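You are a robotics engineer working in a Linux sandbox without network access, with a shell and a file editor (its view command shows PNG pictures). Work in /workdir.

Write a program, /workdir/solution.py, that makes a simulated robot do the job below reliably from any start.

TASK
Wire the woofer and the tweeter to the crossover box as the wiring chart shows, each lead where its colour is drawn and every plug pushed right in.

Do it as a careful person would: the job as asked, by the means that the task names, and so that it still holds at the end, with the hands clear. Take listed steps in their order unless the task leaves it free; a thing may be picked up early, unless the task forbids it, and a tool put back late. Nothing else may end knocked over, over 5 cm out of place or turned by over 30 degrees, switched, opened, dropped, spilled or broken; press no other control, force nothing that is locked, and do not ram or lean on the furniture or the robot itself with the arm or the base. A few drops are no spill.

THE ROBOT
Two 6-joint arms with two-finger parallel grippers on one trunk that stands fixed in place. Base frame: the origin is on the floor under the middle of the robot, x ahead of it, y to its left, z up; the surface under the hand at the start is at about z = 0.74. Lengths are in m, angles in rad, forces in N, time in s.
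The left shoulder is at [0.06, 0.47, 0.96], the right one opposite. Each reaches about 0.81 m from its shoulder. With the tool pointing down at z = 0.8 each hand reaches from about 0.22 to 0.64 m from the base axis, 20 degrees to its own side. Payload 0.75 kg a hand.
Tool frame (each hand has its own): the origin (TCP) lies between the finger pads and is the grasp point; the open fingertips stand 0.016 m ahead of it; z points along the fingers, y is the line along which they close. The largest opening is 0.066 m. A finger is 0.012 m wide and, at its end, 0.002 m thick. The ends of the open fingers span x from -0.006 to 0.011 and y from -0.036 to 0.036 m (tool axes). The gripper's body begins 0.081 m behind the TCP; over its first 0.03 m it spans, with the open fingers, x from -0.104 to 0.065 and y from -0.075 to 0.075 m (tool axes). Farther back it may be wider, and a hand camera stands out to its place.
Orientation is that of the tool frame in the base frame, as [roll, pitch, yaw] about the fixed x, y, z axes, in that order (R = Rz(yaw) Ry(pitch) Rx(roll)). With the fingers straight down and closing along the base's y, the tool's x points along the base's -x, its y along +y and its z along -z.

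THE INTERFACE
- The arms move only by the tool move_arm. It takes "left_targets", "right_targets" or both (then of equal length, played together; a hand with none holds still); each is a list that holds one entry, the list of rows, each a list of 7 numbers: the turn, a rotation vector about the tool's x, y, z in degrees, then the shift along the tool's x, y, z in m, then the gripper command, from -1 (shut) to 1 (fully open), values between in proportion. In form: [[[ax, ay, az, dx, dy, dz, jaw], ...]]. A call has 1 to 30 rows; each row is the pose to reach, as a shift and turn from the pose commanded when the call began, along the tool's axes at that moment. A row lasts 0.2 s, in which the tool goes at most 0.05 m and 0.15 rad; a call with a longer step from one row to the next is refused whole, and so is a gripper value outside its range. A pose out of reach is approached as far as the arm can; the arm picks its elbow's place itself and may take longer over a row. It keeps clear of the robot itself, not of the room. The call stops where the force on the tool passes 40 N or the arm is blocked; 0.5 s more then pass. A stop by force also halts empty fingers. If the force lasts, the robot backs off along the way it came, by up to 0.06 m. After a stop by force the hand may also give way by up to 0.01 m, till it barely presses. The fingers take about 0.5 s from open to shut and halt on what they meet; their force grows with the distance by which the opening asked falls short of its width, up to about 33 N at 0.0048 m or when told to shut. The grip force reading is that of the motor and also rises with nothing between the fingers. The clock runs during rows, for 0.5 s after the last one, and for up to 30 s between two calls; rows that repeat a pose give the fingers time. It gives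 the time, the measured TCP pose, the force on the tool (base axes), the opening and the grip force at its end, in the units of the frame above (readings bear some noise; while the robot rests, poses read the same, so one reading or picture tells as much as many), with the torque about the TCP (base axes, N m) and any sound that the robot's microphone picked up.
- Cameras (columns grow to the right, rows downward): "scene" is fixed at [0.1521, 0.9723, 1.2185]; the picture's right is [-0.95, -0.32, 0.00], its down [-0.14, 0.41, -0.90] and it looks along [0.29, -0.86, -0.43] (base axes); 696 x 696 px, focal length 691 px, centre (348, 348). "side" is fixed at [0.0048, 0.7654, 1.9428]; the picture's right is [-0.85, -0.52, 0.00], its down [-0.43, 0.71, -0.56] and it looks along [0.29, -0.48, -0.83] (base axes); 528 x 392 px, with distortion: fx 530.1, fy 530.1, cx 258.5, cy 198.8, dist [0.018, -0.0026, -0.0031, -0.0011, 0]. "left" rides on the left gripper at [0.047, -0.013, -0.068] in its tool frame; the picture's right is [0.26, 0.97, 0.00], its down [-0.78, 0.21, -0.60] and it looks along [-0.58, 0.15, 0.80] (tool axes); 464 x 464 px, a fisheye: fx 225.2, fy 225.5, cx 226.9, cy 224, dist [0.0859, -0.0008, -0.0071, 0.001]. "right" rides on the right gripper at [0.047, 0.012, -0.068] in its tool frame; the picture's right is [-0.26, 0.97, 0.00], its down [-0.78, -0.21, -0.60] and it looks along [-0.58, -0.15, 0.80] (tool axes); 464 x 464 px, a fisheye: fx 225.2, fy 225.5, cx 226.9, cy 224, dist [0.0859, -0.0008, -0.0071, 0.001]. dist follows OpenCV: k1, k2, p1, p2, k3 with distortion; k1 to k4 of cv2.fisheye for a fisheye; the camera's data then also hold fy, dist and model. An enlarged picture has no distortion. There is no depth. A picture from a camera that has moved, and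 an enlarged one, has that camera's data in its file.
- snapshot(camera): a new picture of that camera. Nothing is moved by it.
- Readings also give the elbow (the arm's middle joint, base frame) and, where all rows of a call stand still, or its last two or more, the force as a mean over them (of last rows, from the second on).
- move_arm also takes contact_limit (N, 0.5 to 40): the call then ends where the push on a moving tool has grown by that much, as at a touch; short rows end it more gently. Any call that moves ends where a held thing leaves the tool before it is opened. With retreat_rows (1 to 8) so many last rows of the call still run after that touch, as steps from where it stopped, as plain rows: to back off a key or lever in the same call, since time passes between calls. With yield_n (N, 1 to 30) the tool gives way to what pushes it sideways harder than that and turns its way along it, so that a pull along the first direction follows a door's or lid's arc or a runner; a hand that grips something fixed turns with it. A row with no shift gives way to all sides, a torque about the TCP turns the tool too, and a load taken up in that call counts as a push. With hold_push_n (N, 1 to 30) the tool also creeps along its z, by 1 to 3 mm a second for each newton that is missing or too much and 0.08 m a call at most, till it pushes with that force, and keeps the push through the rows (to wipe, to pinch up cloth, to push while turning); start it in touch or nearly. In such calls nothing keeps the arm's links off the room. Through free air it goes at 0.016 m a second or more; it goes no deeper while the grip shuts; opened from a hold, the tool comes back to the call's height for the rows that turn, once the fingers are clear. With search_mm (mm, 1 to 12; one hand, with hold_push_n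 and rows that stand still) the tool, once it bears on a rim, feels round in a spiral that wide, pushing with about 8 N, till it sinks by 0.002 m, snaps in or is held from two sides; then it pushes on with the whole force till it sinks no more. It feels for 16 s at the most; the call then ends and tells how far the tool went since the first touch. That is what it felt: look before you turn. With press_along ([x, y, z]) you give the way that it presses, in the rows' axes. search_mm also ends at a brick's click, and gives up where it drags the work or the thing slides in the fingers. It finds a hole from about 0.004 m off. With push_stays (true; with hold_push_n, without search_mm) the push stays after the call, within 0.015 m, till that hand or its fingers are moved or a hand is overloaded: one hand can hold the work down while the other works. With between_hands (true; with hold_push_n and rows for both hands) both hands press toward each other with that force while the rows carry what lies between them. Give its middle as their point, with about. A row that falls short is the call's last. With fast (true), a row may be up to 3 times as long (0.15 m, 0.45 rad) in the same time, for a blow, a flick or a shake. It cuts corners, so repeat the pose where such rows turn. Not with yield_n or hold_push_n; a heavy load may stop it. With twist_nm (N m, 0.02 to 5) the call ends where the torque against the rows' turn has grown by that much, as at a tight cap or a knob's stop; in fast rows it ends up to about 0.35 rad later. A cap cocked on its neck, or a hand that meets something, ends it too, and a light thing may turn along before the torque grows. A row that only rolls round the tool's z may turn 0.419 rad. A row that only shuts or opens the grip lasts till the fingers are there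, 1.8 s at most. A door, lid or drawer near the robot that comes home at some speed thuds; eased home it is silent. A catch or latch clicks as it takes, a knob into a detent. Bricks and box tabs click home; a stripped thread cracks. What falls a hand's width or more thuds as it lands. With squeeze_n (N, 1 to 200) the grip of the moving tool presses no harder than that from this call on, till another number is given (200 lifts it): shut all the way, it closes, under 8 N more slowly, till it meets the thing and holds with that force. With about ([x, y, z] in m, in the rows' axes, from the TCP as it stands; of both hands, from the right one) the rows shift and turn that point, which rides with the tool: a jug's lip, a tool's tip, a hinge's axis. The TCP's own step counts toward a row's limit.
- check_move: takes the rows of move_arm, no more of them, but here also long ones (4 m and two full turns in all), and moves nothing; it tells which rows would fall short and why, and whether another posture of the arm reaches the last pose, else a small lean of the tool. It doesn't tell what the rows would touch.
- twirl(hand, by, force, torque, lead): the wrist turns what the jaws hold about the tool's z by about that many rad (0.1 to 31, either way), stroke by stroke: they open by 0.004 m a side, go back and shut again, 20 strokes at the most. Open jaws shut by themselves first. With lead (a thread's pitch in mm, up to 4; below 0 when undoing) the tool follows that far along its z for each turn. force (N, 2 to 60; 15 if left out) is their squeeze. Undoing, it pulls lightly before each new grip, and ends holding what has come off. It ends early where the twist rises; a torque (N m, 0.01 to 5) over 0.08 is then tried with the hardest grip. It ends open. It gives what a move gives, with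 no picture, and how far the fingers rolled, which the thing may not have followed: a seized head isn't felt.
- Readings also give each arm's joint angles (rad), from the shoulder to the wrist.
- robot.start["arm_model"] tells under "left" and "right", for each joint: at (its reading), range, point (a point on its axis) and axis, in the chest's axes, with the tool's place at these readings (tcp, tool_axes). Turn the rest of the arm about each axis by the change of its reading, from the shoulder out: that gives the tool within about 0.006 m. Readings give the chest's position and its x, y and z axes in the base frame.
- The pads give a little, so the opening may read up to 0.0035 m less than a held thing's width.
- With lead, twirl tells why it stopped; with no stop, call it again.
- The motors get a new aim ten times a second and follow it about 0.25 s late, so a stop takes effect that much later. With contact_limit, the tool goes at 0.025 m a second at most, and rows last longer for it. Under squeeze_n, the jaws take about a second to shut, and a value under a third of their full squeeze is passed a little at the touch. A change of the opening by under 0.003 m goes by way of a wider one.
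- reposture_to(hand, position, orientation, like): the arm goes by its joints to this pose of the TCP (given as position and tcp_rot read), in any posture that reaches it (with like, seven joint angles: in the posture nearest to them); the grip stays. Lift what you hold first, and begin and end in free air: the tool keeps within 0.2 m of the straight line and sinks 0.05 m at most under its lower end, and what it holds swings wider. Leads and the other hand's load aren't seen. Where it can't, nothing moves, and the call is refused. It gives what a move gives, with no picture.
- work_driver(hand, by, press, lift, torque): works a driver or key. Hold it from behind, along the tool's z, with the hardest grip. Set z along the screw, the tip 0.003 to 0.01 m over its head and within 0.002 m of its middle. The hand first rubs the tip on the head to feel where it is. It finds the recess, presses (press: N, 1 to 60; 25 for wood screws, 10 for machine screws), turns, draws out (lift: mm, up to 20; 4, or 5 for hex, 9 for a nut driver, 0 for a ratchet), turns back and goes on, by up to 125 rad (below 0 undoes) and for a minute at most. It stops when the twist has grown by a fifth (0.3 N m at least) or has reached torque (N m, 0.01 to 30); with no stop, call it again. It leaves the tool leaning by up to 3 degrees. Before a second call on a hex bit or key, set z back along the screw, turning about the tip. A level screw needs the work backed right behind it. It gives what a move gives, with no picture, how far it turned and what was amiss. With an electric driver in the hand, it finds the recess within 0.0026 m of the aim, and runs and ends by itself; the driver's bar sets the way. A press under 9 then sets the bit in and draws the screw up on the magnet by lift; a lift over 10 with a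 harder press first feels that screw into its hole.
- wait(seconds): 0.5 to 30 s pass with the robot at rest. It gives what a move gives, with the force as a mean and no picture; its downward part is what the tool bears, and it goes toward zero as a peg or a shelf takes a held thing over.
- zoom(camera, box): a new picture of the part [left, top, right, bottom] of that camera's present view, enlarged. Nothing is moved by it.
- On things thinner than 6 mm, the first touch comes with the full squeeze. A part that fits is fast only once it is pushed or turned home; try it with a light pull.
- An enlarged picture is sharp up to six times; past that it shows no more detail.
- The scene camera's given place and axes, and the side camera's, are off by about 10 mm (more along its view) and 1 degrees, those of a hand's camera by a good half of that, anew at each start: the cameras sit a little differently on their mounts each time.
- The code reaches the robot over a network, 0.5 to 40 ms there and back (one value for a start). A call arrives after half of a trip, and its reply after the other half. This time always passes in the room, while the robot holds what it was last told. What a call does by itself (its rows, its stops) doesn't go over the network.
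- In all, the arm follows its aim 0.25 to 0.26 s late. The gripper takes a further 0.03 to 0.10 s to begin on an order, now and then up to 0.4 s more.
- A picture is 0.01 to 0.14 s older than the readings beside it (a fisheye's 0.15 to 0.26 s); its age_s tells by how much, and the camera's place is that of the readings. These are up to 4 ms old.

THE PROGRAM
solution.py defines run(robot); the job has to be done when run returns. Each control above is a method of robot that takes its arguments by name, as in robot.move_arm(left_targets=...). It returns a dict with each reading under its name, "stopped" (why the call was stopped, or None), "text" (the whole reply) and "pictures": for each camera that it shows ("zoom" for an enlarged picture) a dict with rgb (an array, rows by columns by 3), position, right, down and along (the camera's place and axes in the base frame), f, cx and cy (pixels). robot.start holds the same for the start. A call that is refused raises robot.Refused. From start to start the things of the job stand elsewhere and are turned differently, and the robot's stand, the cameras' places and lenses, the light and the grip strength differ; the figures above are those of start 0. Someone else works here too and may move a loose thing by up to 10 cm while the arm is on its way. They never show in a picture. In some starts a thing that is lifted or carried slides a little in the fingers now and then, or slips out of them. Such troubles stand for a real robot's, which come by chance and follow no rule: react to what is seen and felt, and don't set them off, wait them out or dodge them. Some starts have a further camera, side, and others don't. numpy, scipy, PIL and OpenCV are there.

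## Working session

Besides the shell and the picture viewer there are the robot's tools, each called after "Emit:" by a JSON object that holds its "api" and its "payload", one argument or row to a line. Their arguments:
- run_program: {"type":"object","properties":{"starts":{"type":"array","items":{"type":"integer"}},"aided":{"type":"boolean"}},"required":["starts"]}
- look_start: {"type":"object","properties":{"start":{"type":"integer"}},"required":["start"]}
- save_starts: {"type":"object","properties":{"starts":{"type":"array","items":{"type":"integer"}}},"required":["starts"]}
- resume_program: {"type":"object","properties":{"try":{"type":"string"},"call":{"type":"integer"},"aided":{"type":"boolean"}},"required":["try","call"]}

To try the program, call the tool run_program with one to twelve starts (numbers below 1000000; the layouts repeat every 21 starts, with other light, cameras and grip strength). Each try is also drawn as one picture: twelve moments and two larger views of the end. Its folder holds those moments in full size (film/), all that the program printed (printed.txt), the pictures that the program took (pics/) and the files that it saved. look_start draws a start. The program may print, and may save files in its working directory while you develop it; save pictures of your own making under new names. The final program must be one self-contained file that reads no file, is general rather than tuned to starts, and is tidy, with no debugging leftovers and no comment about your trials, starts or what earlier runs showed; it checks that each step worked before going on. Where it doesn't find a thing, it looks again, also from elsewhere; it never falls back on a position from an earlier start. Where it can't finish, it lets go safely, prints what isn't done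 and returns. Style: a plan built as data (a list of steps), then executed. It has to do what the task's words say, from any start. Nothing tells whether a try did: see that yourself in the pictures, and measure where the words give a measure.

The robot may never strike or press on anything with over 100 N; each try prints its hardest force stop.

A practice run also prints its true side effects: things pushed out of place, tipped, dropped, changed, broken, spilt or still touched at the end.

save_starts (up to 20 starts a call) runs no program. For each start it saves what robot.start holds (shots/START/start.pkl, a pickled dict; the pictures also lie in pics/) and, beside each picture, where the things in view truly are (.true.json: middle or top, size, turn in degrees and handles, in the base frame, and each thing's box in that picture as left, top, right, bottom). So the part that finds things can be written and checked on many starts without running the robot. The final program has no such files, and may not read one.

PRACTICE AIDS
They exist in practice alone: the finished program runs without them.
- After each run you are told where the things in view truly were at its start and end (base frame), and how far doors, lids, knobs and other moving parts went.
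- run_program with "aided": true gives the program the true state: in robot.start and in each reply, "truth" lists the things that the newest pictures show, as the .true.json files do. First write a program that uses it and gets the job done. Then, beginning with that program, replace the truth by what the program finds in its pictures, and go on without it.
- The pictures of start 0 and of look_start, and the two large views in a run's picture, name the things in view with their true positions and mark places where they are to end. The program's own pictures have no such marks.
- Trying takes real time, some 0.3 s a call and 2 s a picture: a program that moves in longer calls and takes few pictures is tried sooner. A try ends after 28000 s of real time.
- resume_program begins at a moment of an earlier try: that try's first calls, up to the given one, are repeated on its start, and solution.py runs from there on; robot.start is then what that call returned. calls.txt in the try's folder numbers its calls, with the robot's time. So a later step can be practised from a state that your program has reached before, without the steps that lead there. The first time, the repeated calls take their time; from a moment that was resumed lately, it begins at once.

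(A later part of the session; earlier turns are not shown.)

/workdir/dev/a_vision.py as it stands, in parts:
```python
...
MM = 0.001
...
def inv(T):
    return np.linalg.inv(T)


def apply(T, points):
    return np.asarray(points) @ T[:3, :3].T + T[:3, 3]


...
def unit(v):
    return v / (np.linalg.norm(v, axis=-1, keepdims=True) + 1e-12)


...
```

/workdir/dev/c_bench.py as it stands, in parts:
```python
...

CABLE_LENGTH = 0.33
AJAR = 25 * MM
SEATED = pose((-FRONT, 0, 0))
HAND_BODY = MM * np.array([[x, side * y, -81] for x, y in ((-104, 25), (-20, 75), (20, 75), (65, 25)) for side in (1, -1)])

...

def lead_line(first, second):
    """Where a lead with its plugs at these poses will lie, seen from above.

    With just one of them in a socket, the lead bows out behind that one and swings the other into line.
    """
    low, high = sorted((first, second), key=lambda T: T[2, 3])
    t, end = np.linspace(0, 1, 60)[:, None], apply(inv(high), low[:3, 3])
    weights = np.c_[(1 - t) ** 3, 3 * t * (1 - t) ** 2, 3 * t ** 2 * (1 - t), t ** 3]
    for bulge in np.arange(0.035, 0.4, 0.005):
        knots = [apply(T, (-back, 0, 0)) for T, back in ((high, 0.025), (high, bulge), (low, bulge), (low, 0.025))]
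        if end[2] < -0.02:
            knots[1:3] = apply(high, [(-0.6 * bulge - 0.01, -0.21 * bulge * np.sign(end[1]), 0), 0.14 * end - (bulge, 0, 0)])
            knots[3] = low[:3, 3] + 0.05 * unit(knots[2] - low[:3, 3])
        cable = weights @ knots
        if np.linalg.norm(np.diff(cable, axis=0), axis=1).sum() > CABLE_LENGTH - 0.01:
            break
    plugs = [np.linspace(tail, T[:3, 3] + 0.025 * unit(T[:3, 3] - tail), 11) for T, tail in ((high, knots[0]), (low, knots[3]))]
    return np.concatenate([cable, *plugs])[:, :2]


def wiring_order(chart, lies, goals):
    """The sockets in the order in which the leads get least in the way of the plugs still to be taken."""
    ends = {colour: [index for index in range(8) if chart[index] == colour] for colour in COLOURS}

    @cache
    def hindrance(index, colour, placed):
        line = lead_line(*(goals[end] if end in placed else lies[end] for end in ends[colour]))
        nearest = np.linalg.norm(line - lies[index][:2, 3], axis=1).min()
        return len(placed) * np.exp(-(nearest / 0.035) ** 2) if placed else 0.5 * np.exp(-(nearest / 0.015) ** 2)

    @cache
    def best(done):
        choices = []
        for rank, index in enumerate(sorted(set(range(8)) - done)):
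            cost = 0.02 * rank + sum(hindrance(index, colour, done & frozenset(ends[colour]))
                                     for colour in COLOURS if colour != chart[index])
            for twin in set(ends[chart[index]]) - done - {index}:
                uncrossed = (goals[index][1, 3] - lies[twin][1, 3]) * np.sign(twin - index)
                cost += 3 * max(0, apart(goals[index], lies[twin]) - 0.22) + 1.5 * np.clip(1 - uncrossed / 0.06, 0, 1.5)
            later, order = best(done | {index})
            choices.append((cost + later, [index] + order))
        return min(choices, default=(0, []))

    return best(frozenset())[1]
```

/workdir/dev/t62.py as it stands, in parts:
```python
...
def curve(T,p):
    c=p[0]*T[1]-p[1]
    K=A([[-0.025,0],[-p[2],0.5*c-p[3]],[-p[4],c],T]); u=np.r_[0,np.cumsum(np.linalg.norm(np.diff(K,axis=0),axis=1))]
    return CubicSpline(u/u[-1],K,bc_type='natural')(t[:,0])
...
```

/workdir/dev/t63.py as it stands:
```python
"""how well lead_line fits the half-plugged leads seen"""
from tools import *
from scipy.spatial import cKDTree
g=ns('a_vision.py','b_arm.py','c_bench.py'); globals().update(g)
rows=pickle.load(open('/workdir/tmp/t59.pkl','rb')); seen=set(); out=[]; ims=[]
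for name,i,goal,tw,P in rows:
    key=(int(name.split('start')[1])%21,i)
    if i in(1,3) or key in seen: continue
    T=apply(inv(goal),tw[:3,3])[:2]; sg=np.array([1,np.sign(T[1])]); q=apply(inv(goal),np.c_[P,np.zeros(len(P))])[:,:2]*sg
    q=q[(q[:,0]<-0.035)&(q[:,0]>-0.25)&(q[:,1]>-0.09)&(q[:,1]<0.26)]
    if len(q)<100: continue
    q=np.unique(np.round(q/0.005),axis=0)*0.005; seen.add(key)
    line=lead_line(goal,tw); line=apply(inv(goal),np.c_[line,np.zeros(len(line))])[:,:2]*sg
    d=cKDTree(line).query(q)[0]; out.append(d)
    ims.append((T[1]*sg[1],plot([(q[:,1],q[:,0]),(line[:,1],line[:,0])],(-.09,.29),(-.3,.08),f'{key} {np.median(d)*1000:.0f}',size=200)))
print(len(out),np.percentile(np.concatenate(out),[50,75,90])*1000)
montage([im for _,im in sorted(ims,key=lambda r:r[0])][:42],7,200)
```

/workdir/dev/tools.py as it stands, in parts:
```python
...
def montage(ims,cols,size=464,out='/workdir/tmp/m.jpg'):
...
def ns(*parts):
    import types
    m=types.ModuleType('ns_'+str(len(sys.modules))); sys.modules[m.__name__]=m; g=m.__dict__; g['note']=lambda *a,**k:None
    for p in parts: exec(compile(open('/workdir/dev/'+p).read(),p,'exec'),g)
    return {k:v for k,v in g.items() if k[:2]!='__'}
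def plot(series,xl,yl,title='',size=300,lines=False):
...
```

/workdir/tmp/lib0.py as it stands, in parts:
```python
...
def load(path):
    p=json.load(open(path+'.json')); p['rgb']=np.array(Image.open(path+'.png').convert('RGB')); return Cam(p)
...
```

View /workdir/tmp/m.jpg

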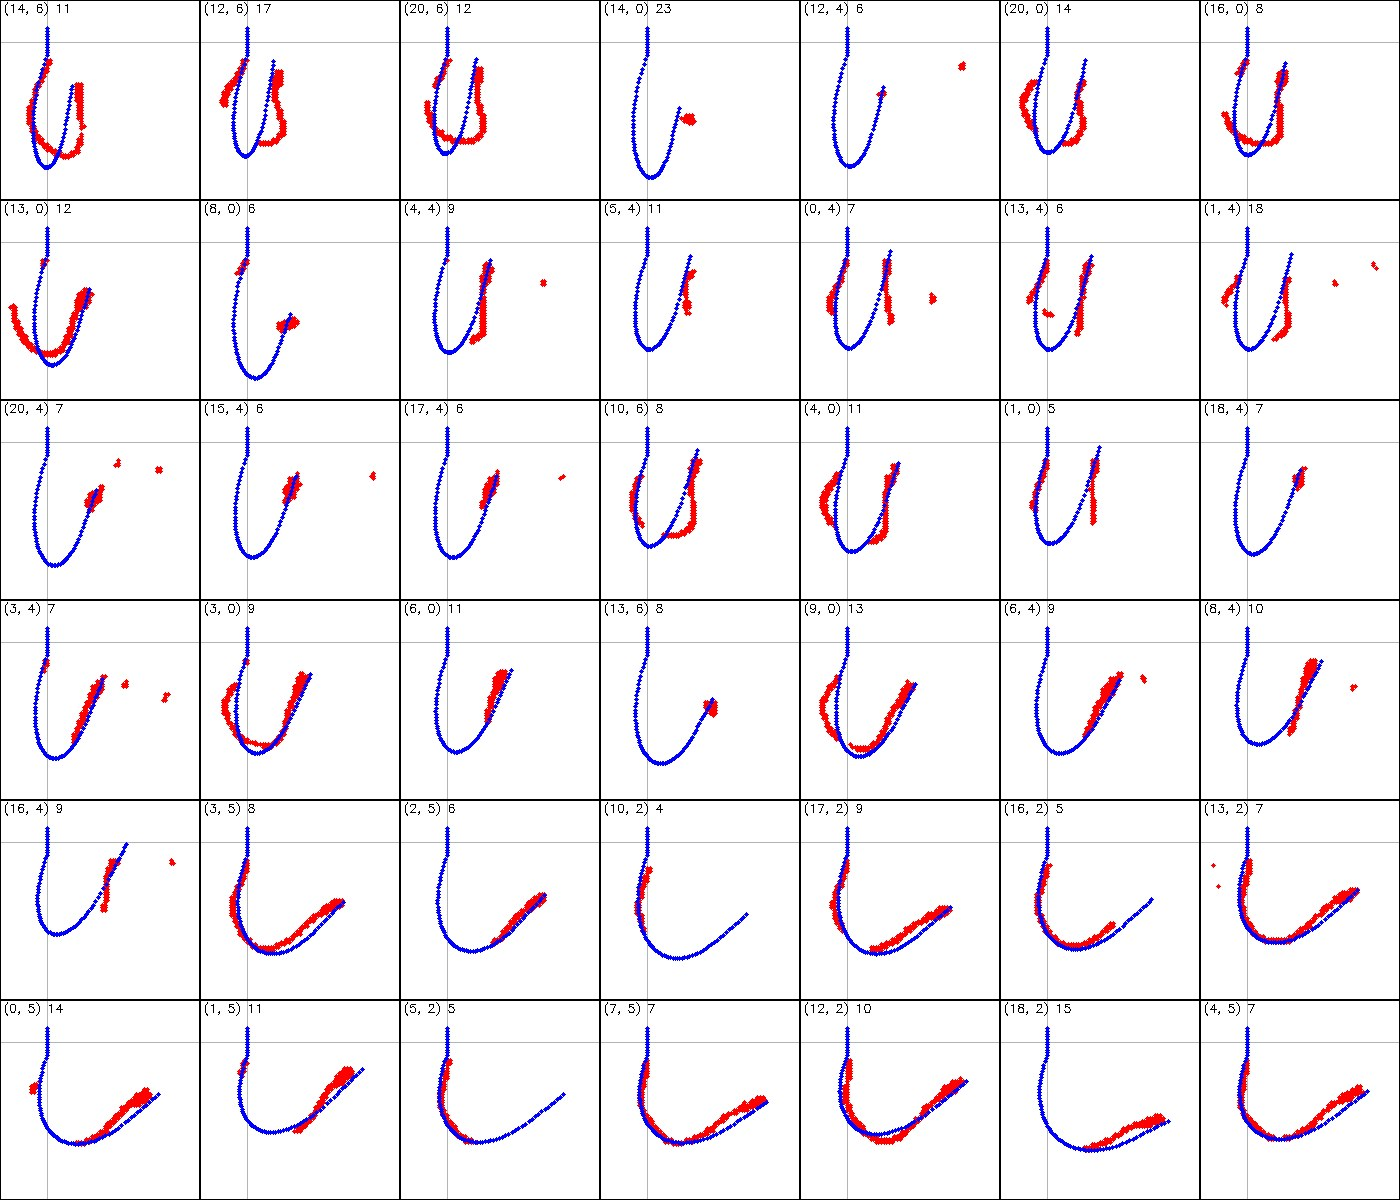

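```bash
cd /workdir/dev; cat > t64.py <<'E'
from tools import *
from scipy.optimize import minimize
from scipy.spatial import cKDTree
g=ns('a_vision.py','b_arm.py','c_bench.py'); globals().update(g)
rows=pickle.load(open('/workdir/tmp/t59.pkl','rb')); D=[]; seen=set()
for name,i,goal,tw,P in rows:
    key=(int(name.split('start')[1])%21,i)
    if i in(1,3) or key in seen: continue
    T=apply(inv(goal),tw[:3,3])[:2]; sg=np.array([1,np.sign(T[1])]); q=apply(inv(goal),np.c_[P,np.zeros(len(P))])[:,:2]*sg
    q=q[(q[:,0]<-0.035)&(q[:,0]>-0.25)&(q[:,1]>-0.09)&(q[:,1]<0.26)]
    if len(q)<100: continue
    q=np.unique(np.round(q/0.005),axis=0)*0.005
    if len(q)<70: continue
    seen.add(key); D.append((T*sg,q,key))
def rod(T,p):
    Ln,k0=p; n=16; P0=np.array([-0.025,0])
    seg=np.r_[[(Ln-0.025)/n]*n,0.025]
    def pts(a): return P0+np.r_[[[0,0]],np.cumsum(seg[:,None]*np.c_[np.cos(a),np.sin(a)],0)]
    def f(a): return np.r_[k0*(a[0]-np.pi),np.diff(a),100*(pts(a)[-1]-T)]
    a=least_squares(f,np.linspace(np.pi,0,n+1),method='lm').x
    P=pts(a); return np.concatenate([np.linspace(u,v,6) for u,v in zip(P,P[1:])])
def hullm(T,p):
    Ln,R,c0,c1=p; P0=np.array([-0.025,0]); ang=np.linspace(0,2*np.pi,48,endpoint=False); S=np.arange(0.02,0.3,0.02)
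    def f(s):
        pts=np.r_[[P0,T],np.array([-s,c0+c1*T[1]])+R*np.c_[np.cos(ang),np.sin(ang)]]
        h=cv2.convexHull(pts.astype(np.float32),returnPoints=False)[:,0]
        return [(pts[a],pts[b]) for a,b in zip(h,np.roll(h,1)) if a+b>1]
    e=f(np.interp(Ln,[sum(np.linalg.norm(u-v) for u,v in f(s)) for s in S[3:]],S[3:]))
    return np.concatenate([np.linspace(u,v,2+int(np.linalg.norm(u-v)/0.004)) for u,v in e])
t=np.linspace(0,1,80)[:,None]; W=np.c_[(1-t)**3,3*t*(1-t)**2,3*t**2*(1-t),t**3]
def bez(T,p):
    Ln,a1,b1,c1,b2,c2=p; P0=np.array([-0.025,0]); S=np.arange(0.02,0.4,0.02)
    f=lambda s:W@np.array([P0,[-a1*s,-b1+c1*T[1]],[-s,b2-c2*T[1]],T])
    return f(np.interp(Ln,[np.linalg.norm(np.diff(f(s),axis=0),axis=1).sum() for s in S],S))
best={}
for curve,p0,n in((rod,[0.355,1],40),(hullm,[0.36,0.058,0.001,0.23],200),(bez,[0.36,0.8,0.1,0.3,0.1,0.3],400)):
    dist=lambda p:[cKDTree(curve(T,p)).query(q)[0] for T,q,_ in D]
    loss=lambda p:np.mean([np.mean(np.log(1+(d/0.008)**2)) for d in dist(p)])
    r=minimize(loss,p0,method='Nelder-Mead',options=dict(maxfev=n,xatol=.002,fatol=.002)); print(curve.__name__,len(D),np.round(r.x*1000),r.fun,np.percentile(np.concatenate(dist(r.x)),[50,75,90])*1000); best[curve]=r.x
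ims=[plot([(q[:,1],q[:,0])]+[(c(T,p)[::2,1],c(T,p)[::2,0]) for c,p in best.items()],(-.09,.27),(-.28,.08),f'{key}',size=280) for T,q,key in sorted(D,key=lambda d:d[0][1])]
montage(ims[::2][:20],5,280)
E
time python3 t64.py
```

```text
rod 42 [368. 348.] 1.2768312384166 [11.52 20.27 28.56]
hullm 42 [407.  60.   1. 220.] 1.3877464337182541 [10.89 25.3  43.13]
bez 42 [ 382. 4968.  183.  727.  106. -372.] 0.9072509215305176 [ 7.68 13.64 21.16]
real	0m18.664s
user	0m18.651s
sys	0m0.062s
```

View /workdir/tmp/m.jpg

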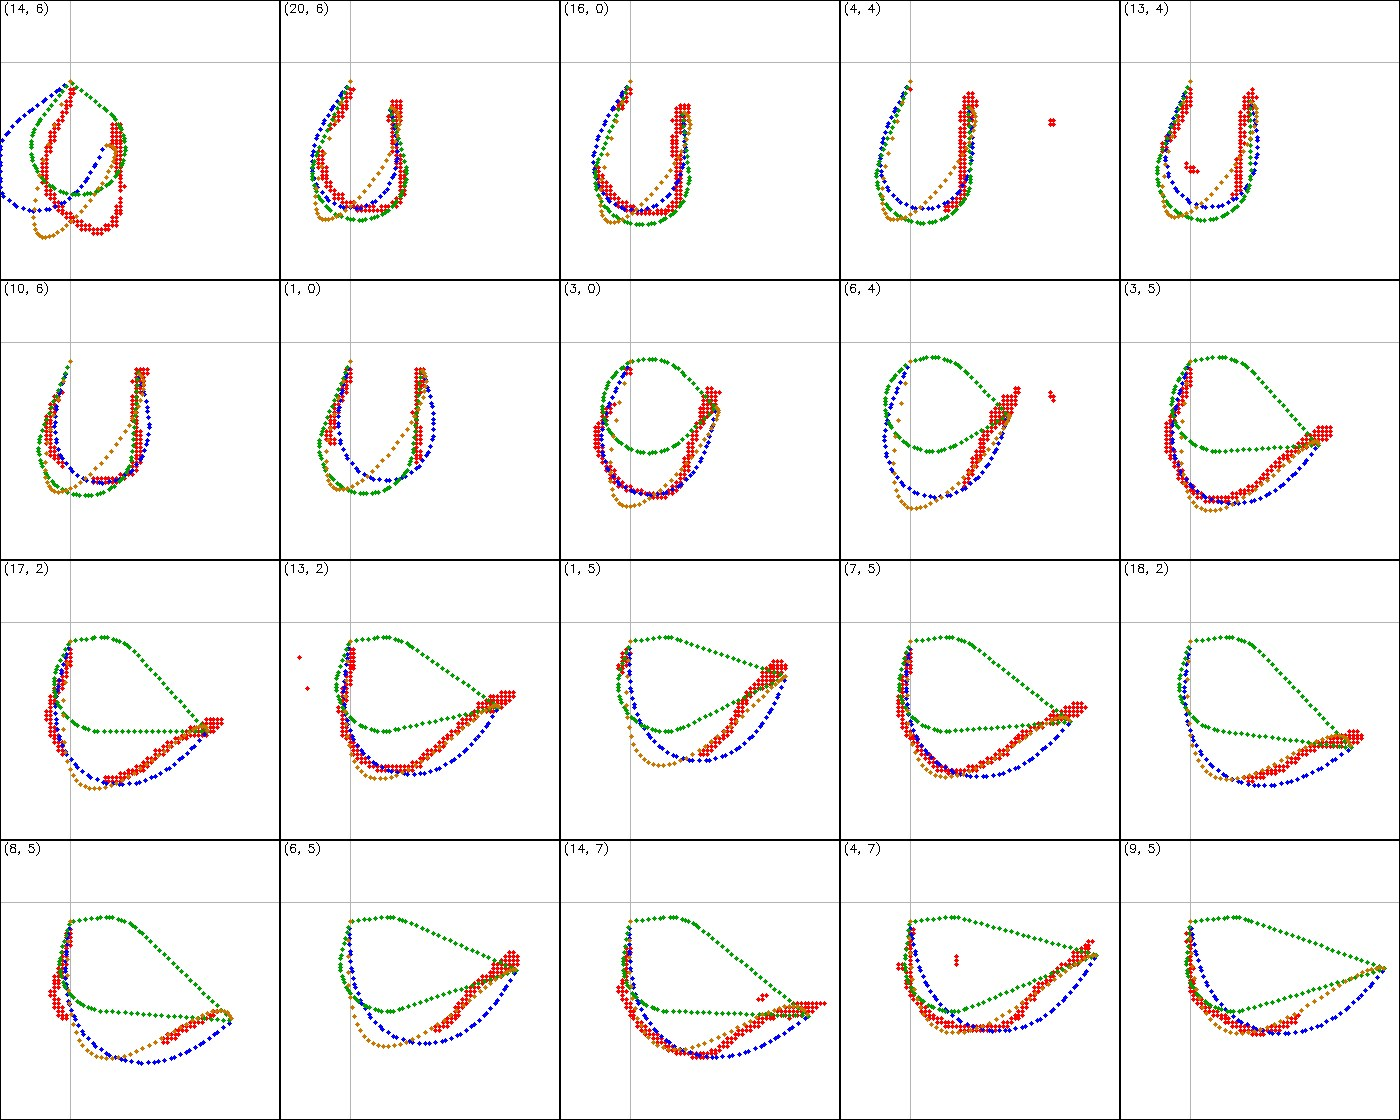

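```bash
cd /workdir/dev; python3 - <<'E'
s=open('t64.py').read()
a=s.index('def hullm'); b=s.index('t=np.linspace(0,1,80)')
s=s[:a]+'''def hullm(T,p):
    Ln,R,c0,c1=p; P0=np.array([-0.025,0]); S=np.arange(0.05,0.3,0.01)
    def f(s):
        c=np.array([-s,c0+c1*T[1]]); w=np.array([P0,T])-c
        a=np.arctan2(w[:,1],w[:,0])+np.arccos(np.minimum(1,R/np.linalg.norm(w,axis=1)))*[-1,1]
        ang=np.linspace(a[0],a[1]-2*np.pi,40); arc=c+R*np.c_[np.cos(ang),np.sin(ang)]
        return np.r_[np.linspace(P0,arc[0],25),arc,np.linspace(arc[-1],T,40)]
    return f(np.interp(Ln,[np.linalg.norm(np.diff(f(s),axis=0),axis=1).sum() for s in S],S))
'''+s[b:]
s=s.replace("((rod,[0.355,1],40),(hullm,[0.36,0.058,0.001,0.23],200),(bez,[0.36,0.8,0.1,0.3,0.1,0.3],400))","((hullm,[0.37,0.058,0.004,0.2],200),)")
s+="\nfor p in ([.37,.058,0,.2],[.37,.055,0,.18],[.375,.055,0,.17],[.38,.055,0,.17]): print(p,loss(p))\n"
open('t64.py','w').write(s)
E
time python3 t64.py
```

```text
hullm 42 [370.  57.   4. 217.] 0.8389328958873766 [ 7.56 12.92 19.08]
[0.37, 0.058, 0, 0.2] 0.9067150214045967
[0.37, 0.055, 0, 0.18] 0.9405324748751782
[0.375, 0.055, 0, 0.17] 0.956773197868489
[0.38, 0.055, 0, 0.17] 0.9444324517543427
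real	0m3.549s
user	0m3.638s
sys	0m0.044s
```

View /workdir/tmp/m.jpg

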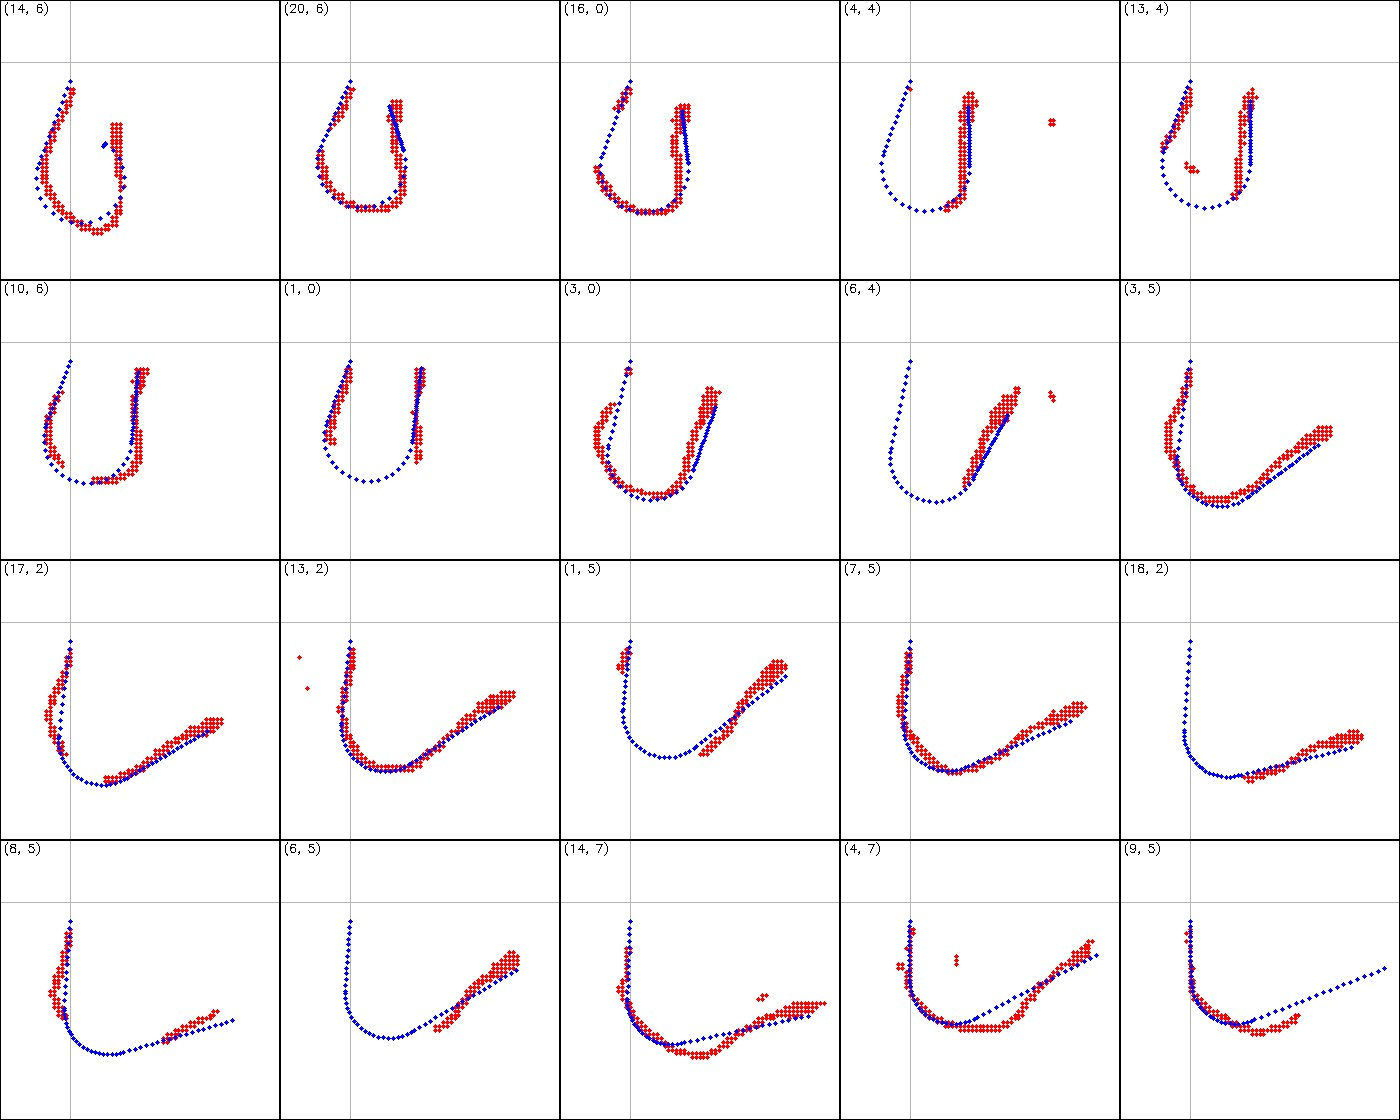

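```bash
cd /workdir/dev; python3 - <<'E'
s=open('c_bench.py').read()
old=s[s.index('def lead_line'):s.index('def wiring_order')]
new='''def even_curve(first, second, bulge):
    """A lead's line from the middle of one plug to that of the other, where both keep their directions."""
    t = np.linspace(0, 1, 60)[:, None]
    knots = [apply(T, (-back, 0, 0)) for T, back in ((first, TAIL), (first, bulge), (second, bulge), (second, TAIL))]
    cable = np.c_[(1 - t) ** 3, 3 * t * (1 - t) ** 2, 3 * t ** 2 * (1 - t), t ** 3] @ knots
    return np.r_[np.linspace(first[:3, 3], cable[0], 6), cable, np.linspace(cable[-1], second[:3, 3], 6)]


def swung_curve(plugged, loose, bulge):
    """The same where one plug is in its socket: the lead bends once behind that one, and swings the other into line."""
    end = apply(inv(plugged), loose[:3, 3])
    ends = np.array([-TAIL, complex(end[0], abs(end[1]))])
    middle = complex(-bulge, 0.24 * abs(end[1]))
    touches = np.angle(ends - middle) + np.arccos(np.minimum(1, BEND / np.abs(ends - middle))) * (-1, 1)
    bend = middle + BEND * np.exp(1j * np.linspace(touches[0], touches[1] - 2 * np.pi, 40))
    line = np.r_[np.linspace(0, ends[0], 6), np.linspace(ends[0], bend[0], 25), bend, np.linspace(bend[-1], ends[1], 40)]
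    return apply(plugged, np.c_[line.real, line.imag * np.copysign(1, end[1]), np.zeros(len(line))])


def lead_line(first, second):
    """Where a lead with its plugs at these poses will lie, seen from above."""
    low, high = sorted((first, second), key=lambda T: T[2, 3])
    curve, length = (swung_curve, 0.39) if high[2, 3] - low[2, 3] > 0.02 else (even_curve, 0.37)
    for bulge in np.arange(0.05, 0.3, 0.005):
        line = curve(high, low, bulge)
        if np.linalg.norm(np.diff(line, axis=0), axis=1).sum() > length:
            break
    pins = [np.linspace(end, end + TAIL * unit(end - behind), 6) for end, behind in (line[:2], line[:-3:-1])]
    return np.concatenate([line, *pins])[:, :2]


'''
s=s.replace(old,new).replace("CABLE_LENGTH = 0.33\n","CABLE_LENGTH = 0.33\nBEND = 0.057\nTAIL = 25 * MM\n")
open('c_bench.py','w').write(s)
E
python3 t63.py; python3 t57.py | grep -v ' - mv' ; python3 t54.py; cat ../tmp/order_new.txt
```

```text
58 [ 7.26 12.29 17.88]
finished [(10, 15, 18), (20, 3, 10), (30, 1, 15), (40, 0, 16), (50, 0, 12), (70, 6, 38), (2000, 22, 331)]
half [(10, 4, 9), (20, 6, 23), (30, 3, 21), (40, 4, 17), (50, 1, 27), (70, 2, 20), (2000, 27, 323)]
2 6 29_1010 - half 27 mv 3 2nd 1 ['the blue plug ']
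2 6 31_317 - half 16 mv 1 2nd 1 ['another lead h']
5 3 24_131 - half 12 mv 39 2nd 1 ['the black plug']
7 7 30_217 - half 7 mv 3 1st 2 ['another lead h']
7 7 30_238 - half 5 mv 3 1st 2 ['another lead h']
7 7 31_301 - half 2 mv 2 1st 1 ['another lead h']
12 2 25_117 - half 19 mv 0 1st 3 ['a lead pulls a']
12 2 30_222 - half 12 mv 2 1st 1 ['another lead h']
12 2 31_306 - half 14 mv 1 1st 3 ['another lead h']
12 3 31_306 - half 15 mv 38 2nd 1 ['another lead h']
13 2 30_244 - half 28 mv 6 2nd 2 ['the fingers do']
13 2 31_307 - half 30 mv 8 2nd 3 ['the fingers do']
13 2 31_349 - half 30 mv 9 2nd 3 ['the fingers do']
13 3 29_1021 - half 57 mv 44 2nd 4 ['the black plug']
13 3 30_223 - half 57 mv 53 2nd 3 ['the black plug']
13 4 29_1021 fin 1 69deg half 10 mv 141 1st 2 ['the yellow plu']
13 4 31_328 fin 9 42deg half 32 mv 139 1st 2 ['another lead h']
15 0 30_246 - half 39 mv 76 2nd 1 ['another lead h']
15 0 30_267 - half 46 mv 78 2nd 1 ['another lead h']
15 1 29_1002 - half 26 mv 1 1st 1 ['the black plug']
0  1 3 2* 0 4 7 5 6
1  2 3 0 1 4 5[7:27] 6[7:24] 7
2  1 2* 0 3 7[6:7]* 5 4[6:33] 6
3  0 1* 2 3 4 5 7 6
4  0 1[2:39 4:28] 2 3 7[6:18]* 5 4 6
5  3 2 1 0 7[6:25]* 5 6 4
6  0 1 2 3 4 5 6 7
7  1[2:30 4:40] 3 2* 0 7[5:15]* 5 4 6
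8  0 1[2:14] 3 2 4 5* 7 6
9  0 1 2 3 4 5[7:16]* 7 6
11  1 2* 0 3 4 5 6 7
12  3 2 1 0 4 6 7 5
13  0 1[2:31] 2 3 6 4[5:16] 7[5:35] 5
14  3 2 1 0 4 5[7:39] 7 6
15  2[1:17] 1 0 3 4 5[7:26]* 7 6
16  3 2[1:25] 1 0 4 5* 7 6
17  3 2 1 0 4 5[7:37]* 7 6
18  1[2:22] 3 2* 0 4 5[7:34]* 7 6
19  3 2 1 0 4 5[7:18] 7 6
20  3 2[1:24] 1 0 4 6[7:23] 7 5
0  1:l16/0/0(0.1/0.1) 3:l16/0/0(0.1/0.1) 2:l16/0/0(0.1/0.1) 0:l16/0/12(0.2/0.1) 4:l16/0/0(0.1/0.1) 7:r21/0/12(0.3/0.1) 5:l26/0/-12(0.5/0.2) 6:r16/0/0(0.1/0.1)
1  0:l16/0/0(0.1/0.1) 2:l16/0/0(0.1/0.1) 1:l16/0/0(0.1/0.1) 3:l16/10/0(0.2/0.2) 4:r16/0/0(0.1/0.1) 5:r16/0/-12(0.2/0.1) 6:r16/0/-12(0.4/0.1) 7:r16/0/0(0.1/0.1)
2  1:l16/0/0(0.1/0.1) 2:l16/0/0(0.1/0.1) 0:l16/0/0(0.1/0.1) 3:l16/0/0(0.1/0.1) 7:r26/0/24(0.6/0.2) 5:l37/10/0(0.8/0.5) 6:r21/10/0(0.3/0.3) 4:l21/10/0(0.2/0.2)
3  0:l16/0/0(0.1/0.1) 2:l21/10/0(0.3/0.3) 1:l16/0/0(0.1/0.1) 3:r21/10/0(0.2/0.2) 4:r16/0/0(0.1/0.1) 5:r16/0/0(0.1/0.1) 7:r16/0/0(0.1/0.1) 6:r16/0/0(0.2/0.1)
4  0:l16/0/0(0.1/0.1) 1:l16/0/0(0.1/0.1) 2:l16/0/0(0.1/0.1) 3:l16/10/0(0.2/0.2) 4:r21/10/0(0.3/0.3) 5:r16/10/0(0.2/0.2) 7:r16/0/0(0.1/0.1) 6:r16/0/0(0.2/0.1)
5  1:l16/0/0(0.1/0.1) 2:l16/0/12(0.2/0.1) 3:l16/10/0(0.2/0.2) 0:l16/0/12(0.4/0.1) 4:r16/0/0(0.1/0.1) 5:r16/0/0(0.3/0.1) 6:r16/0/12(0.2/0.1) 7:r16/0/0(0.1/0.1)
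6  0:l16/0/0(0.1/0.1) 1:l16/0/0(0.1/0.1) 2:l16/0/0(0.1/0.1) 3:l16/0/0(0.1/0.1) 4:l21/10/0(0.2/0.2) 5:l31/10/-24(14.1/0.5) 6:r21/10/0(0.2/0.2) 7:r16/0/0(0.2/0.1)
      move 5 by right (0.0) {(5, np.float64(0.002)): 1} [ 0.46 -0.09] 8 -> [ 0.47 -0.06] -20 then left 0.8  2.9s
7  1:l16/0/0(0.1/0.1) 2:l16/0/-12(0.4/0.1) 3:l16/0/0(0.1/0.1) 0:l16/0/-12(0.3/0.1) 5:r21/20/0(0.4/0.4) 7:r16/0/0(0.1/0.1) 4:l21/10/0(0.2/0.2) 6:r16/0/0(0.1/0.1)
8  0:l16/0/-12(0.4/0.1) 1:l16/0/0(0.1/0.1) 2:l26/0/-12(0.5/0.1) 3:l16/0/0(0.1/0.1) 4:l16/0/0(0.1/0.1) 5:l21/0/0(0.2/0.2) 7:r16/0/0(0.1/0.1) 6:r16/0/0(0.1/0.1)
9  0:l16/0/0(0.1/0.1) 1:l16/0/0(0.2/0.1) 2:l26/20/0(0.7/0.7) 3:r26/20/0(0.6/0.6) 7:r16/0/0(0.1/0.1) 5:r31/0/12(0.4/0.1) 4:r21/10/0(0.2/0.2) 6:r16/0/0(0.1/0.1)
11  1:l16/0/0(0.1/0.1) 2:l16/0/0(0.2/0.1) 0:l16/0/0(0.1/0.1) 3:l16/10/0(0.2/0.2) 4:r26/10/0(0.3/0.3) 7:r16/0/0(0.1/0.1) 5:r16/10/0(0.2/0.2) 6:r16/0/-12(0.3/0.1)
12  1:l16/0/0(0.1/0.1) 2:l16/0/12(0.2/0.1) 3:l16/10/0(0.2/0.2) 0:l16/0/12(0.4/0.1) 4:r16/0/0(0.1/0.1) 6:r16/0/0(0.1/0.1) 7:r16/0/0(0.1/0.1) 5:r16/0/0(0.1/0.1)
13  0:l16/0/0(0.1/0.1) 1:l16/0/0(0.1/0.1) 2:l16/0/0(0.1/0.1) 3:l16/10/0(0.2/0.2) 6:r16/0/0(0.1/0.1) 4:r21/10/0(0.3/0.3) 7:r16/0/0(0.1/0.1) 5:r16/10/0(0.2/0.2)
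14  1:l16/0/0(0.1/0.1) 0:l16/0/-12(0.4/0.1) 3:l16/10/0(0.2/0.2) 2:l16/0/12(0.3/0.1) 6:r16/10/0(0.2/0.2) 7:r16/0/0(0.1/0.1) 5:r31/28/0(1.0/1.0) 4:l21/20/0(0.5/0.5)
15  2:l21/10/0(0.2/0.2) 1:l16/0/0(0.1/0.1) 0:l16/0/0(0.1/0.1) 3:r21/10/0(0.3/0.3) 4:r16/0/0(0.1/0.1) 5:r16/0/-12(0.3/0.1) 7:r16/0/0(0.1/0.1) 6:r16/0/12(0.3/0.1)
16  3:r21/10/0(0.3/0.3) 2:l21/10/0(0.3/0.3) 1:l16/0/0(0.1/0.1) 0:l16/0/0(0.1/0.1) 4:r16/0/0(0.1/0.1) 5:r16/0/-12(0.4/0.1) 7:r16/0/0(0.1/0.1) 6:r16/0/12(0.3/0.1)
17  3:l16/10/0(0.2/0.2) 2:l16/0/0(0.1/0.1) 1:l16/0/0(0.1/0.1) 0:l16/0/0(0.1/0.1) 4:r21/20/0(0.4/0.4) 5:r16/10/0(0.2/0.2) 7:r16/0/0(0.1/0.1) 6:r16/0/0(0.1/0.1)
18  1:l16/0/0(0.1/0.1) 2:l16/0/0(0.1/0.1) 0:l16/0/12(0.2/0.1) 3:l16/0/0(0.1/0.1) 4:l21/10/0(0.2/0.2) 5:r21/20/0(0.4/0.4) 6:r16/0/0(0.1/0.1) 7:r16/0/0(0.1/0.1)
19  3:l21/10/0(0.2/0.2) 2:l16/0/0(0.1/0.1) 0:l16/0/0(0.1/0.1) 1:l16/0/0(0.1/0.1) 4:r16/10/0(0.2/0.2) 5:r16/0/0(0.1/0.1) 7:r16/0/0(0.1/0.1) 6:r16/0/0(0.1/0.1)
20  0:l16/0/0(0.1/0.1) 1:l16/0/0(0.1/0.1) 2:l16/0/0(0.1/0.1) 3:l16/10/0(0.2/0.2) 4:r16/0/0(0.1/0.1) 6:r16/0/0(0.1/0.1) 7:r16/0/0(0.1/0.1) 5:r16/0/0(0.1/0.1)
```

```bash
cd /workdir/dev; python3 t52.py 15 13 12 7 2 5 | cut -c1-200; cat lay.py | head -40
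```

```text
15 lies [[402, 243], [376, 37], [425, 167], [401, -40], [438, -109], [423, -345], [442, -422], [419, -187]] goals [[490, 208], [490, 156], [493, 31], [496, -21], [500, -97], [503, -149], [495, -287], 
   0.86  2[span233,un212] 1[red1:17] 0[] 3[]
   0.88  2[span233,un212] 1[red1:17] 3[] 0[]
   0.91  3[span137,un57] 2[span233,un212] 1[red1:17] 0[]
   0.95  2[span233,un212] 3[span137,un57] 1[red1:17] 0[]
   1.02  1[] 2[bla1:7 span233,un212] 0[] 3[]
   0.76  4[] 5[span282,un273] 7[blu1:26] 6[]
   0.92  5[span282,un273] 4[blu1:47] 7[blu1:26] 6[]
   0.97  5[span282,un273] 7[blu1:26 span238,un230] 4[blu1:47] 6[]
   1.21  5[span282,un273] 7[blu1:26 span238,un230] 6[] 4[blu2:44]
   1.21  4[] 5[span282,un273] 6[] 7[blu2:29]
13 lies [[373, 294], [394, 113], [393, 217], [428, 54], [431, -24], [353, -81], [363, -159], [454, -99]] goals [[498, 304], [504, 252], [493, 109], [496, 57], [500, -19], [503, -71], [485, -192], [485
   0.60  0[] 1[] 2[bla1:31] 3[]
   0.63  1[] 2[bla1:31] 3[red1:47] 0[]
   0.78  1[] 0[bla1:46] 2[bla1:31] 3[]
   0.78  1[] 2[bla1:31] 0[bla1:46] 3[]
   0.93  3[span121,un56] 2[] 1[red1:17] 0[]
   0.73  6[yel0:45] 7[span229,un220] 5[yel1:30] 4[]
   0.74  6[yel0:45] 4[] 7[] 5[yel2:35]
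   0.77  6[yel0:45] 7[span229,un220] 4[] 5[yel2:35]
   0.79  4[] 6[] 7[] 5[yel2:35]
   1.31  5[yel0:33] 7[blu1:31 span229,un220] 6[yel1:24] 4[]
12 lies [[367, 280], [339, 113], [334, 207], [355, 36], [363, -49], [397, -192], [360, -263], [329, -118]] goals [[434, 256], [432, 204], [449, 68], [446, 16], [442, -60], [439, -112], [457, -238], [4
   0.22  3[] 2[span230,un212] 1[red1:46] 0[]
   0.55  2[span230,un212] 1[red1:46] 0[] 3[red2:48]
   0.67  2[span230,un212] 3[red1:31] 1[red1:46] 0[]
   0.67  2[span230,un212] 1[red1:46] 3[red1:31] 0[]
   1.22  1[] 2[bla1:14 span230,un212] 0[] 3[red2:48]
   0.67  6[span82,un46] 7[span260,un241] 5[] 4[]
   0.68  4[span132,un58] 6[span82,un46] 7[] 5[]
   0.68  6[span82,un46] 4[span132,un58] 7[] 5[]
   0.75  6[span82,un46] 7[span260,un241] 4[] 5[]
   0.78  7[blu0:39 span260,un241] 5[] 6[yel1:26] 4[]
7 lies [[444, 437], [419, 219], [420, 361], [394, 143], [405, 83], [406, -138], [384, -215], [385, 6]] goals [[502, 363], [495, 312], [510, 175], [510, 123], [510, 47], [510, -5], [502, -115], [494, -
   0.45  1[] 3[] 2[bla2:48 span272,un262] 0[]
   0.45  3[] 1[] 2[bla2:48 span272,un262] 0[]
   0.46  3[] 2[span272,un262] 1[red1:38] 0[]
   0.60  2[span272,un262] 1[red1:38] 0[] 3[]
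   0.71  2[span272,un262] 1[red1:38] 3[red1:41] 0[]
   1.06  7[span267,un250] 5[yel1:15 span247,un210] 4[] 6[]
   1.08  7[span267,un250] 5[yel1:15 span247,un210] 6[] 4[]
   1.22  5[span247,un210] 7[blu1:5 span267,un250] 4[] 6[]
   1.24  5[span247,un210] 7[blu1:5 span267,un250] 6[] 4[]
   1.55  4[span136,un41] 5[span247,un210] 7[blu1:5] 6[]
2 lies [[502, 498], [447, 235], [507, 418], [421, 159], [466, 99], [487, -59], [443, -126], [440, 23]] goals [[548, 412], [546, 360], [560, 225], [560, 173], [560, 97], [560, 45], [556, -88], [552, -1
   0.33  1[span238,un200] 2[span281,un273] 0[] 3[yel0:43]
   0.33  1[span238,un200] 2[span281,un273] 3[yel0:43] 0[]
   0.33  3[yel0:43] 1[] 2[span281,un273] 0[]
   0.38  1[span238,un200] 3[yel0:43] 2[span281,un273] 0[]
   1.14  3[yel0:43] 2[span281,un273] 1[red1:7] 0[]
   1.12  7[blu0:45 span256,un239] 5[] 4[blu1:44] 6[yel2:33]
   1.18  7[blu0:45 span256,un239] 5[] 6[yel1:7] 4[]
   1.19  4[] 5[] 7[blu1:34] 6[yel2:33]
   1.26  6[span82,un29] 7[blu1:40 span256,un239] 5[] 4[]
   1.38  5[] 4[blu1:44] 7[blu1:34] 6[yel2:33]
5 lies [[368, 288], [353, 126], [340, 213], [340, 47], [372, -43], [381, -249], [425, -316], [380, -122]] goals [[450, 259], [445, 208], [456, 74], [449, 23], [440, -53], [434, -104], [460, -239], [46
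   0.24  3[] 2[span234,un214] 1[red1:45] 0[]
   0.39  2[span234,un214] 1[red1:45] 0[] 3[]
   0.62  2[span234,un214] 1[red1:45] 3[red1:34] 0[]
   0.62  2[span234,un214] 3[red1:34] 1[red1:45] 0[]
   0.99  1[] 2[bla1:17 span234,un214] 0[] 3[]
   1.14  7[span265,un248] 5[yel1:40] 6[yel1:25] 4[]
   1.30  4[] 5[] 6[] 7[blu2:23]
   1.41  5[] 7[blu1:27 span265,un248] 6[yel1:25] 4[]
   1.45  5[] 6[] 4[] 7[blu2:23]
   1.46  5[] 4[blu1:47] 6[] 7[blu2:23]
from tools import *
g=ns('a_vision.py'); globals().update(g)
def layout(k):
    things={}
    for f in glob.glob(f'/workdir/shots/{k}/pics/*.true.json'):
        d=json.load(open(f)); d=d if isinstance(d,list) else d.get('things',d)
        for t in d: things[(t['name'],tuple(t.get('centre',t.get('top',[]))))]=t
    T=list(things.values())
    box={t['name'].split()[0]:t for t in T if t['name'].endswith('box') and t['name'].split()[0] in('woofer','crossover','tweeter')}
    pairs=[]
    for n,dy in (('woofer',0),('crossover',0.064),('crossover',-0.064),('tweeter',0)):
        t=box[n]; pairs.append(level([*t['centre'][:2],0.779],(t['yaw']+90)*DEG)@pose((-0.075,dy,0)))
    loose={c:[level([*t['centre'][:2],0.746],(t['yaw']+90)*DEG)@pose((0.011,0,0)) for t in T if t['name']==c+' plug'] for c in COLOURS}
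    leads={t['name'].split()[0]:t for t in T if t['name'].endswith('test lead')}
    return pairs,loose,leads,box,T
RGB=dict(red=(220,0,0),black=(0,0,0),yellow=(220,180,0),blue=(0,60,255))
def topdown(pairs,loose,leads=None,text='',W=620,H=330):
    im=np.full((H,W,3),255,np.uint8); k=W/1.15
    f=lambda p:(int((0.65-p[1])*k),int((0.75-p[0])*k))
    for P,(a,b) in zip(pairs,((.08,-.08),(.066,-.064),(.064,-.066),(.08,-.08))):
        cv2.polylines(im,[np.array([f(p) for p in apply(P,[[0,a,0],[0,b,0],[.15,b,0],[.15,a,0]])])],True,(150,110,40))
    for i,c in enumerate(('red','black','red','black','yellow','blue','blue','yellow')):
        cv2.circle(im,f(apply(pairs[i//2],(0.005,0.026*(1-2*(i%2)),0))),4,RGB[c],-1)
    for c,ps in loose.items():
        for p in ps:
            cv2.line(im,f(apply(p,(0,0,0))),f(apply(p,(-.03,0,0))),RGB[c],6); cv2.line(im,f(apply(p,(0.018,0,0))),f(apply(p,(-.04,0,0))),RGB[c],1)
        if leads and c in leads: cv2.polylines(im,[np.array([f(p) for p in leads[c]['corners']])],True,RGB[c])
    cv2.line(im,f((.15,0)),f((.75,0)),(200,200,200)); cv2.putText(im,text,(4,16),0,.55,(0,0,0),2); cv2.rectangle(im,(0,0),(W-1,H-1),(0,0,0))
    return im
if __name__=='__main__':
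    ims=[]
    for k in range(21):
        try:
            pairs,loose,leads,box,T=layout(k); ims.append(topdown(pairs,loose,leads,str(k)))
        except Exception as e: print(k,repr(e)); ims.append(np.zeros((330,620,3),np.uint8))
    Image.fromarray(np.vstack([np.hstack(ims[i:i+3]) for i in range(0,21,3)])).save('/workdir/tmp/m.jpg',quality=85)
```

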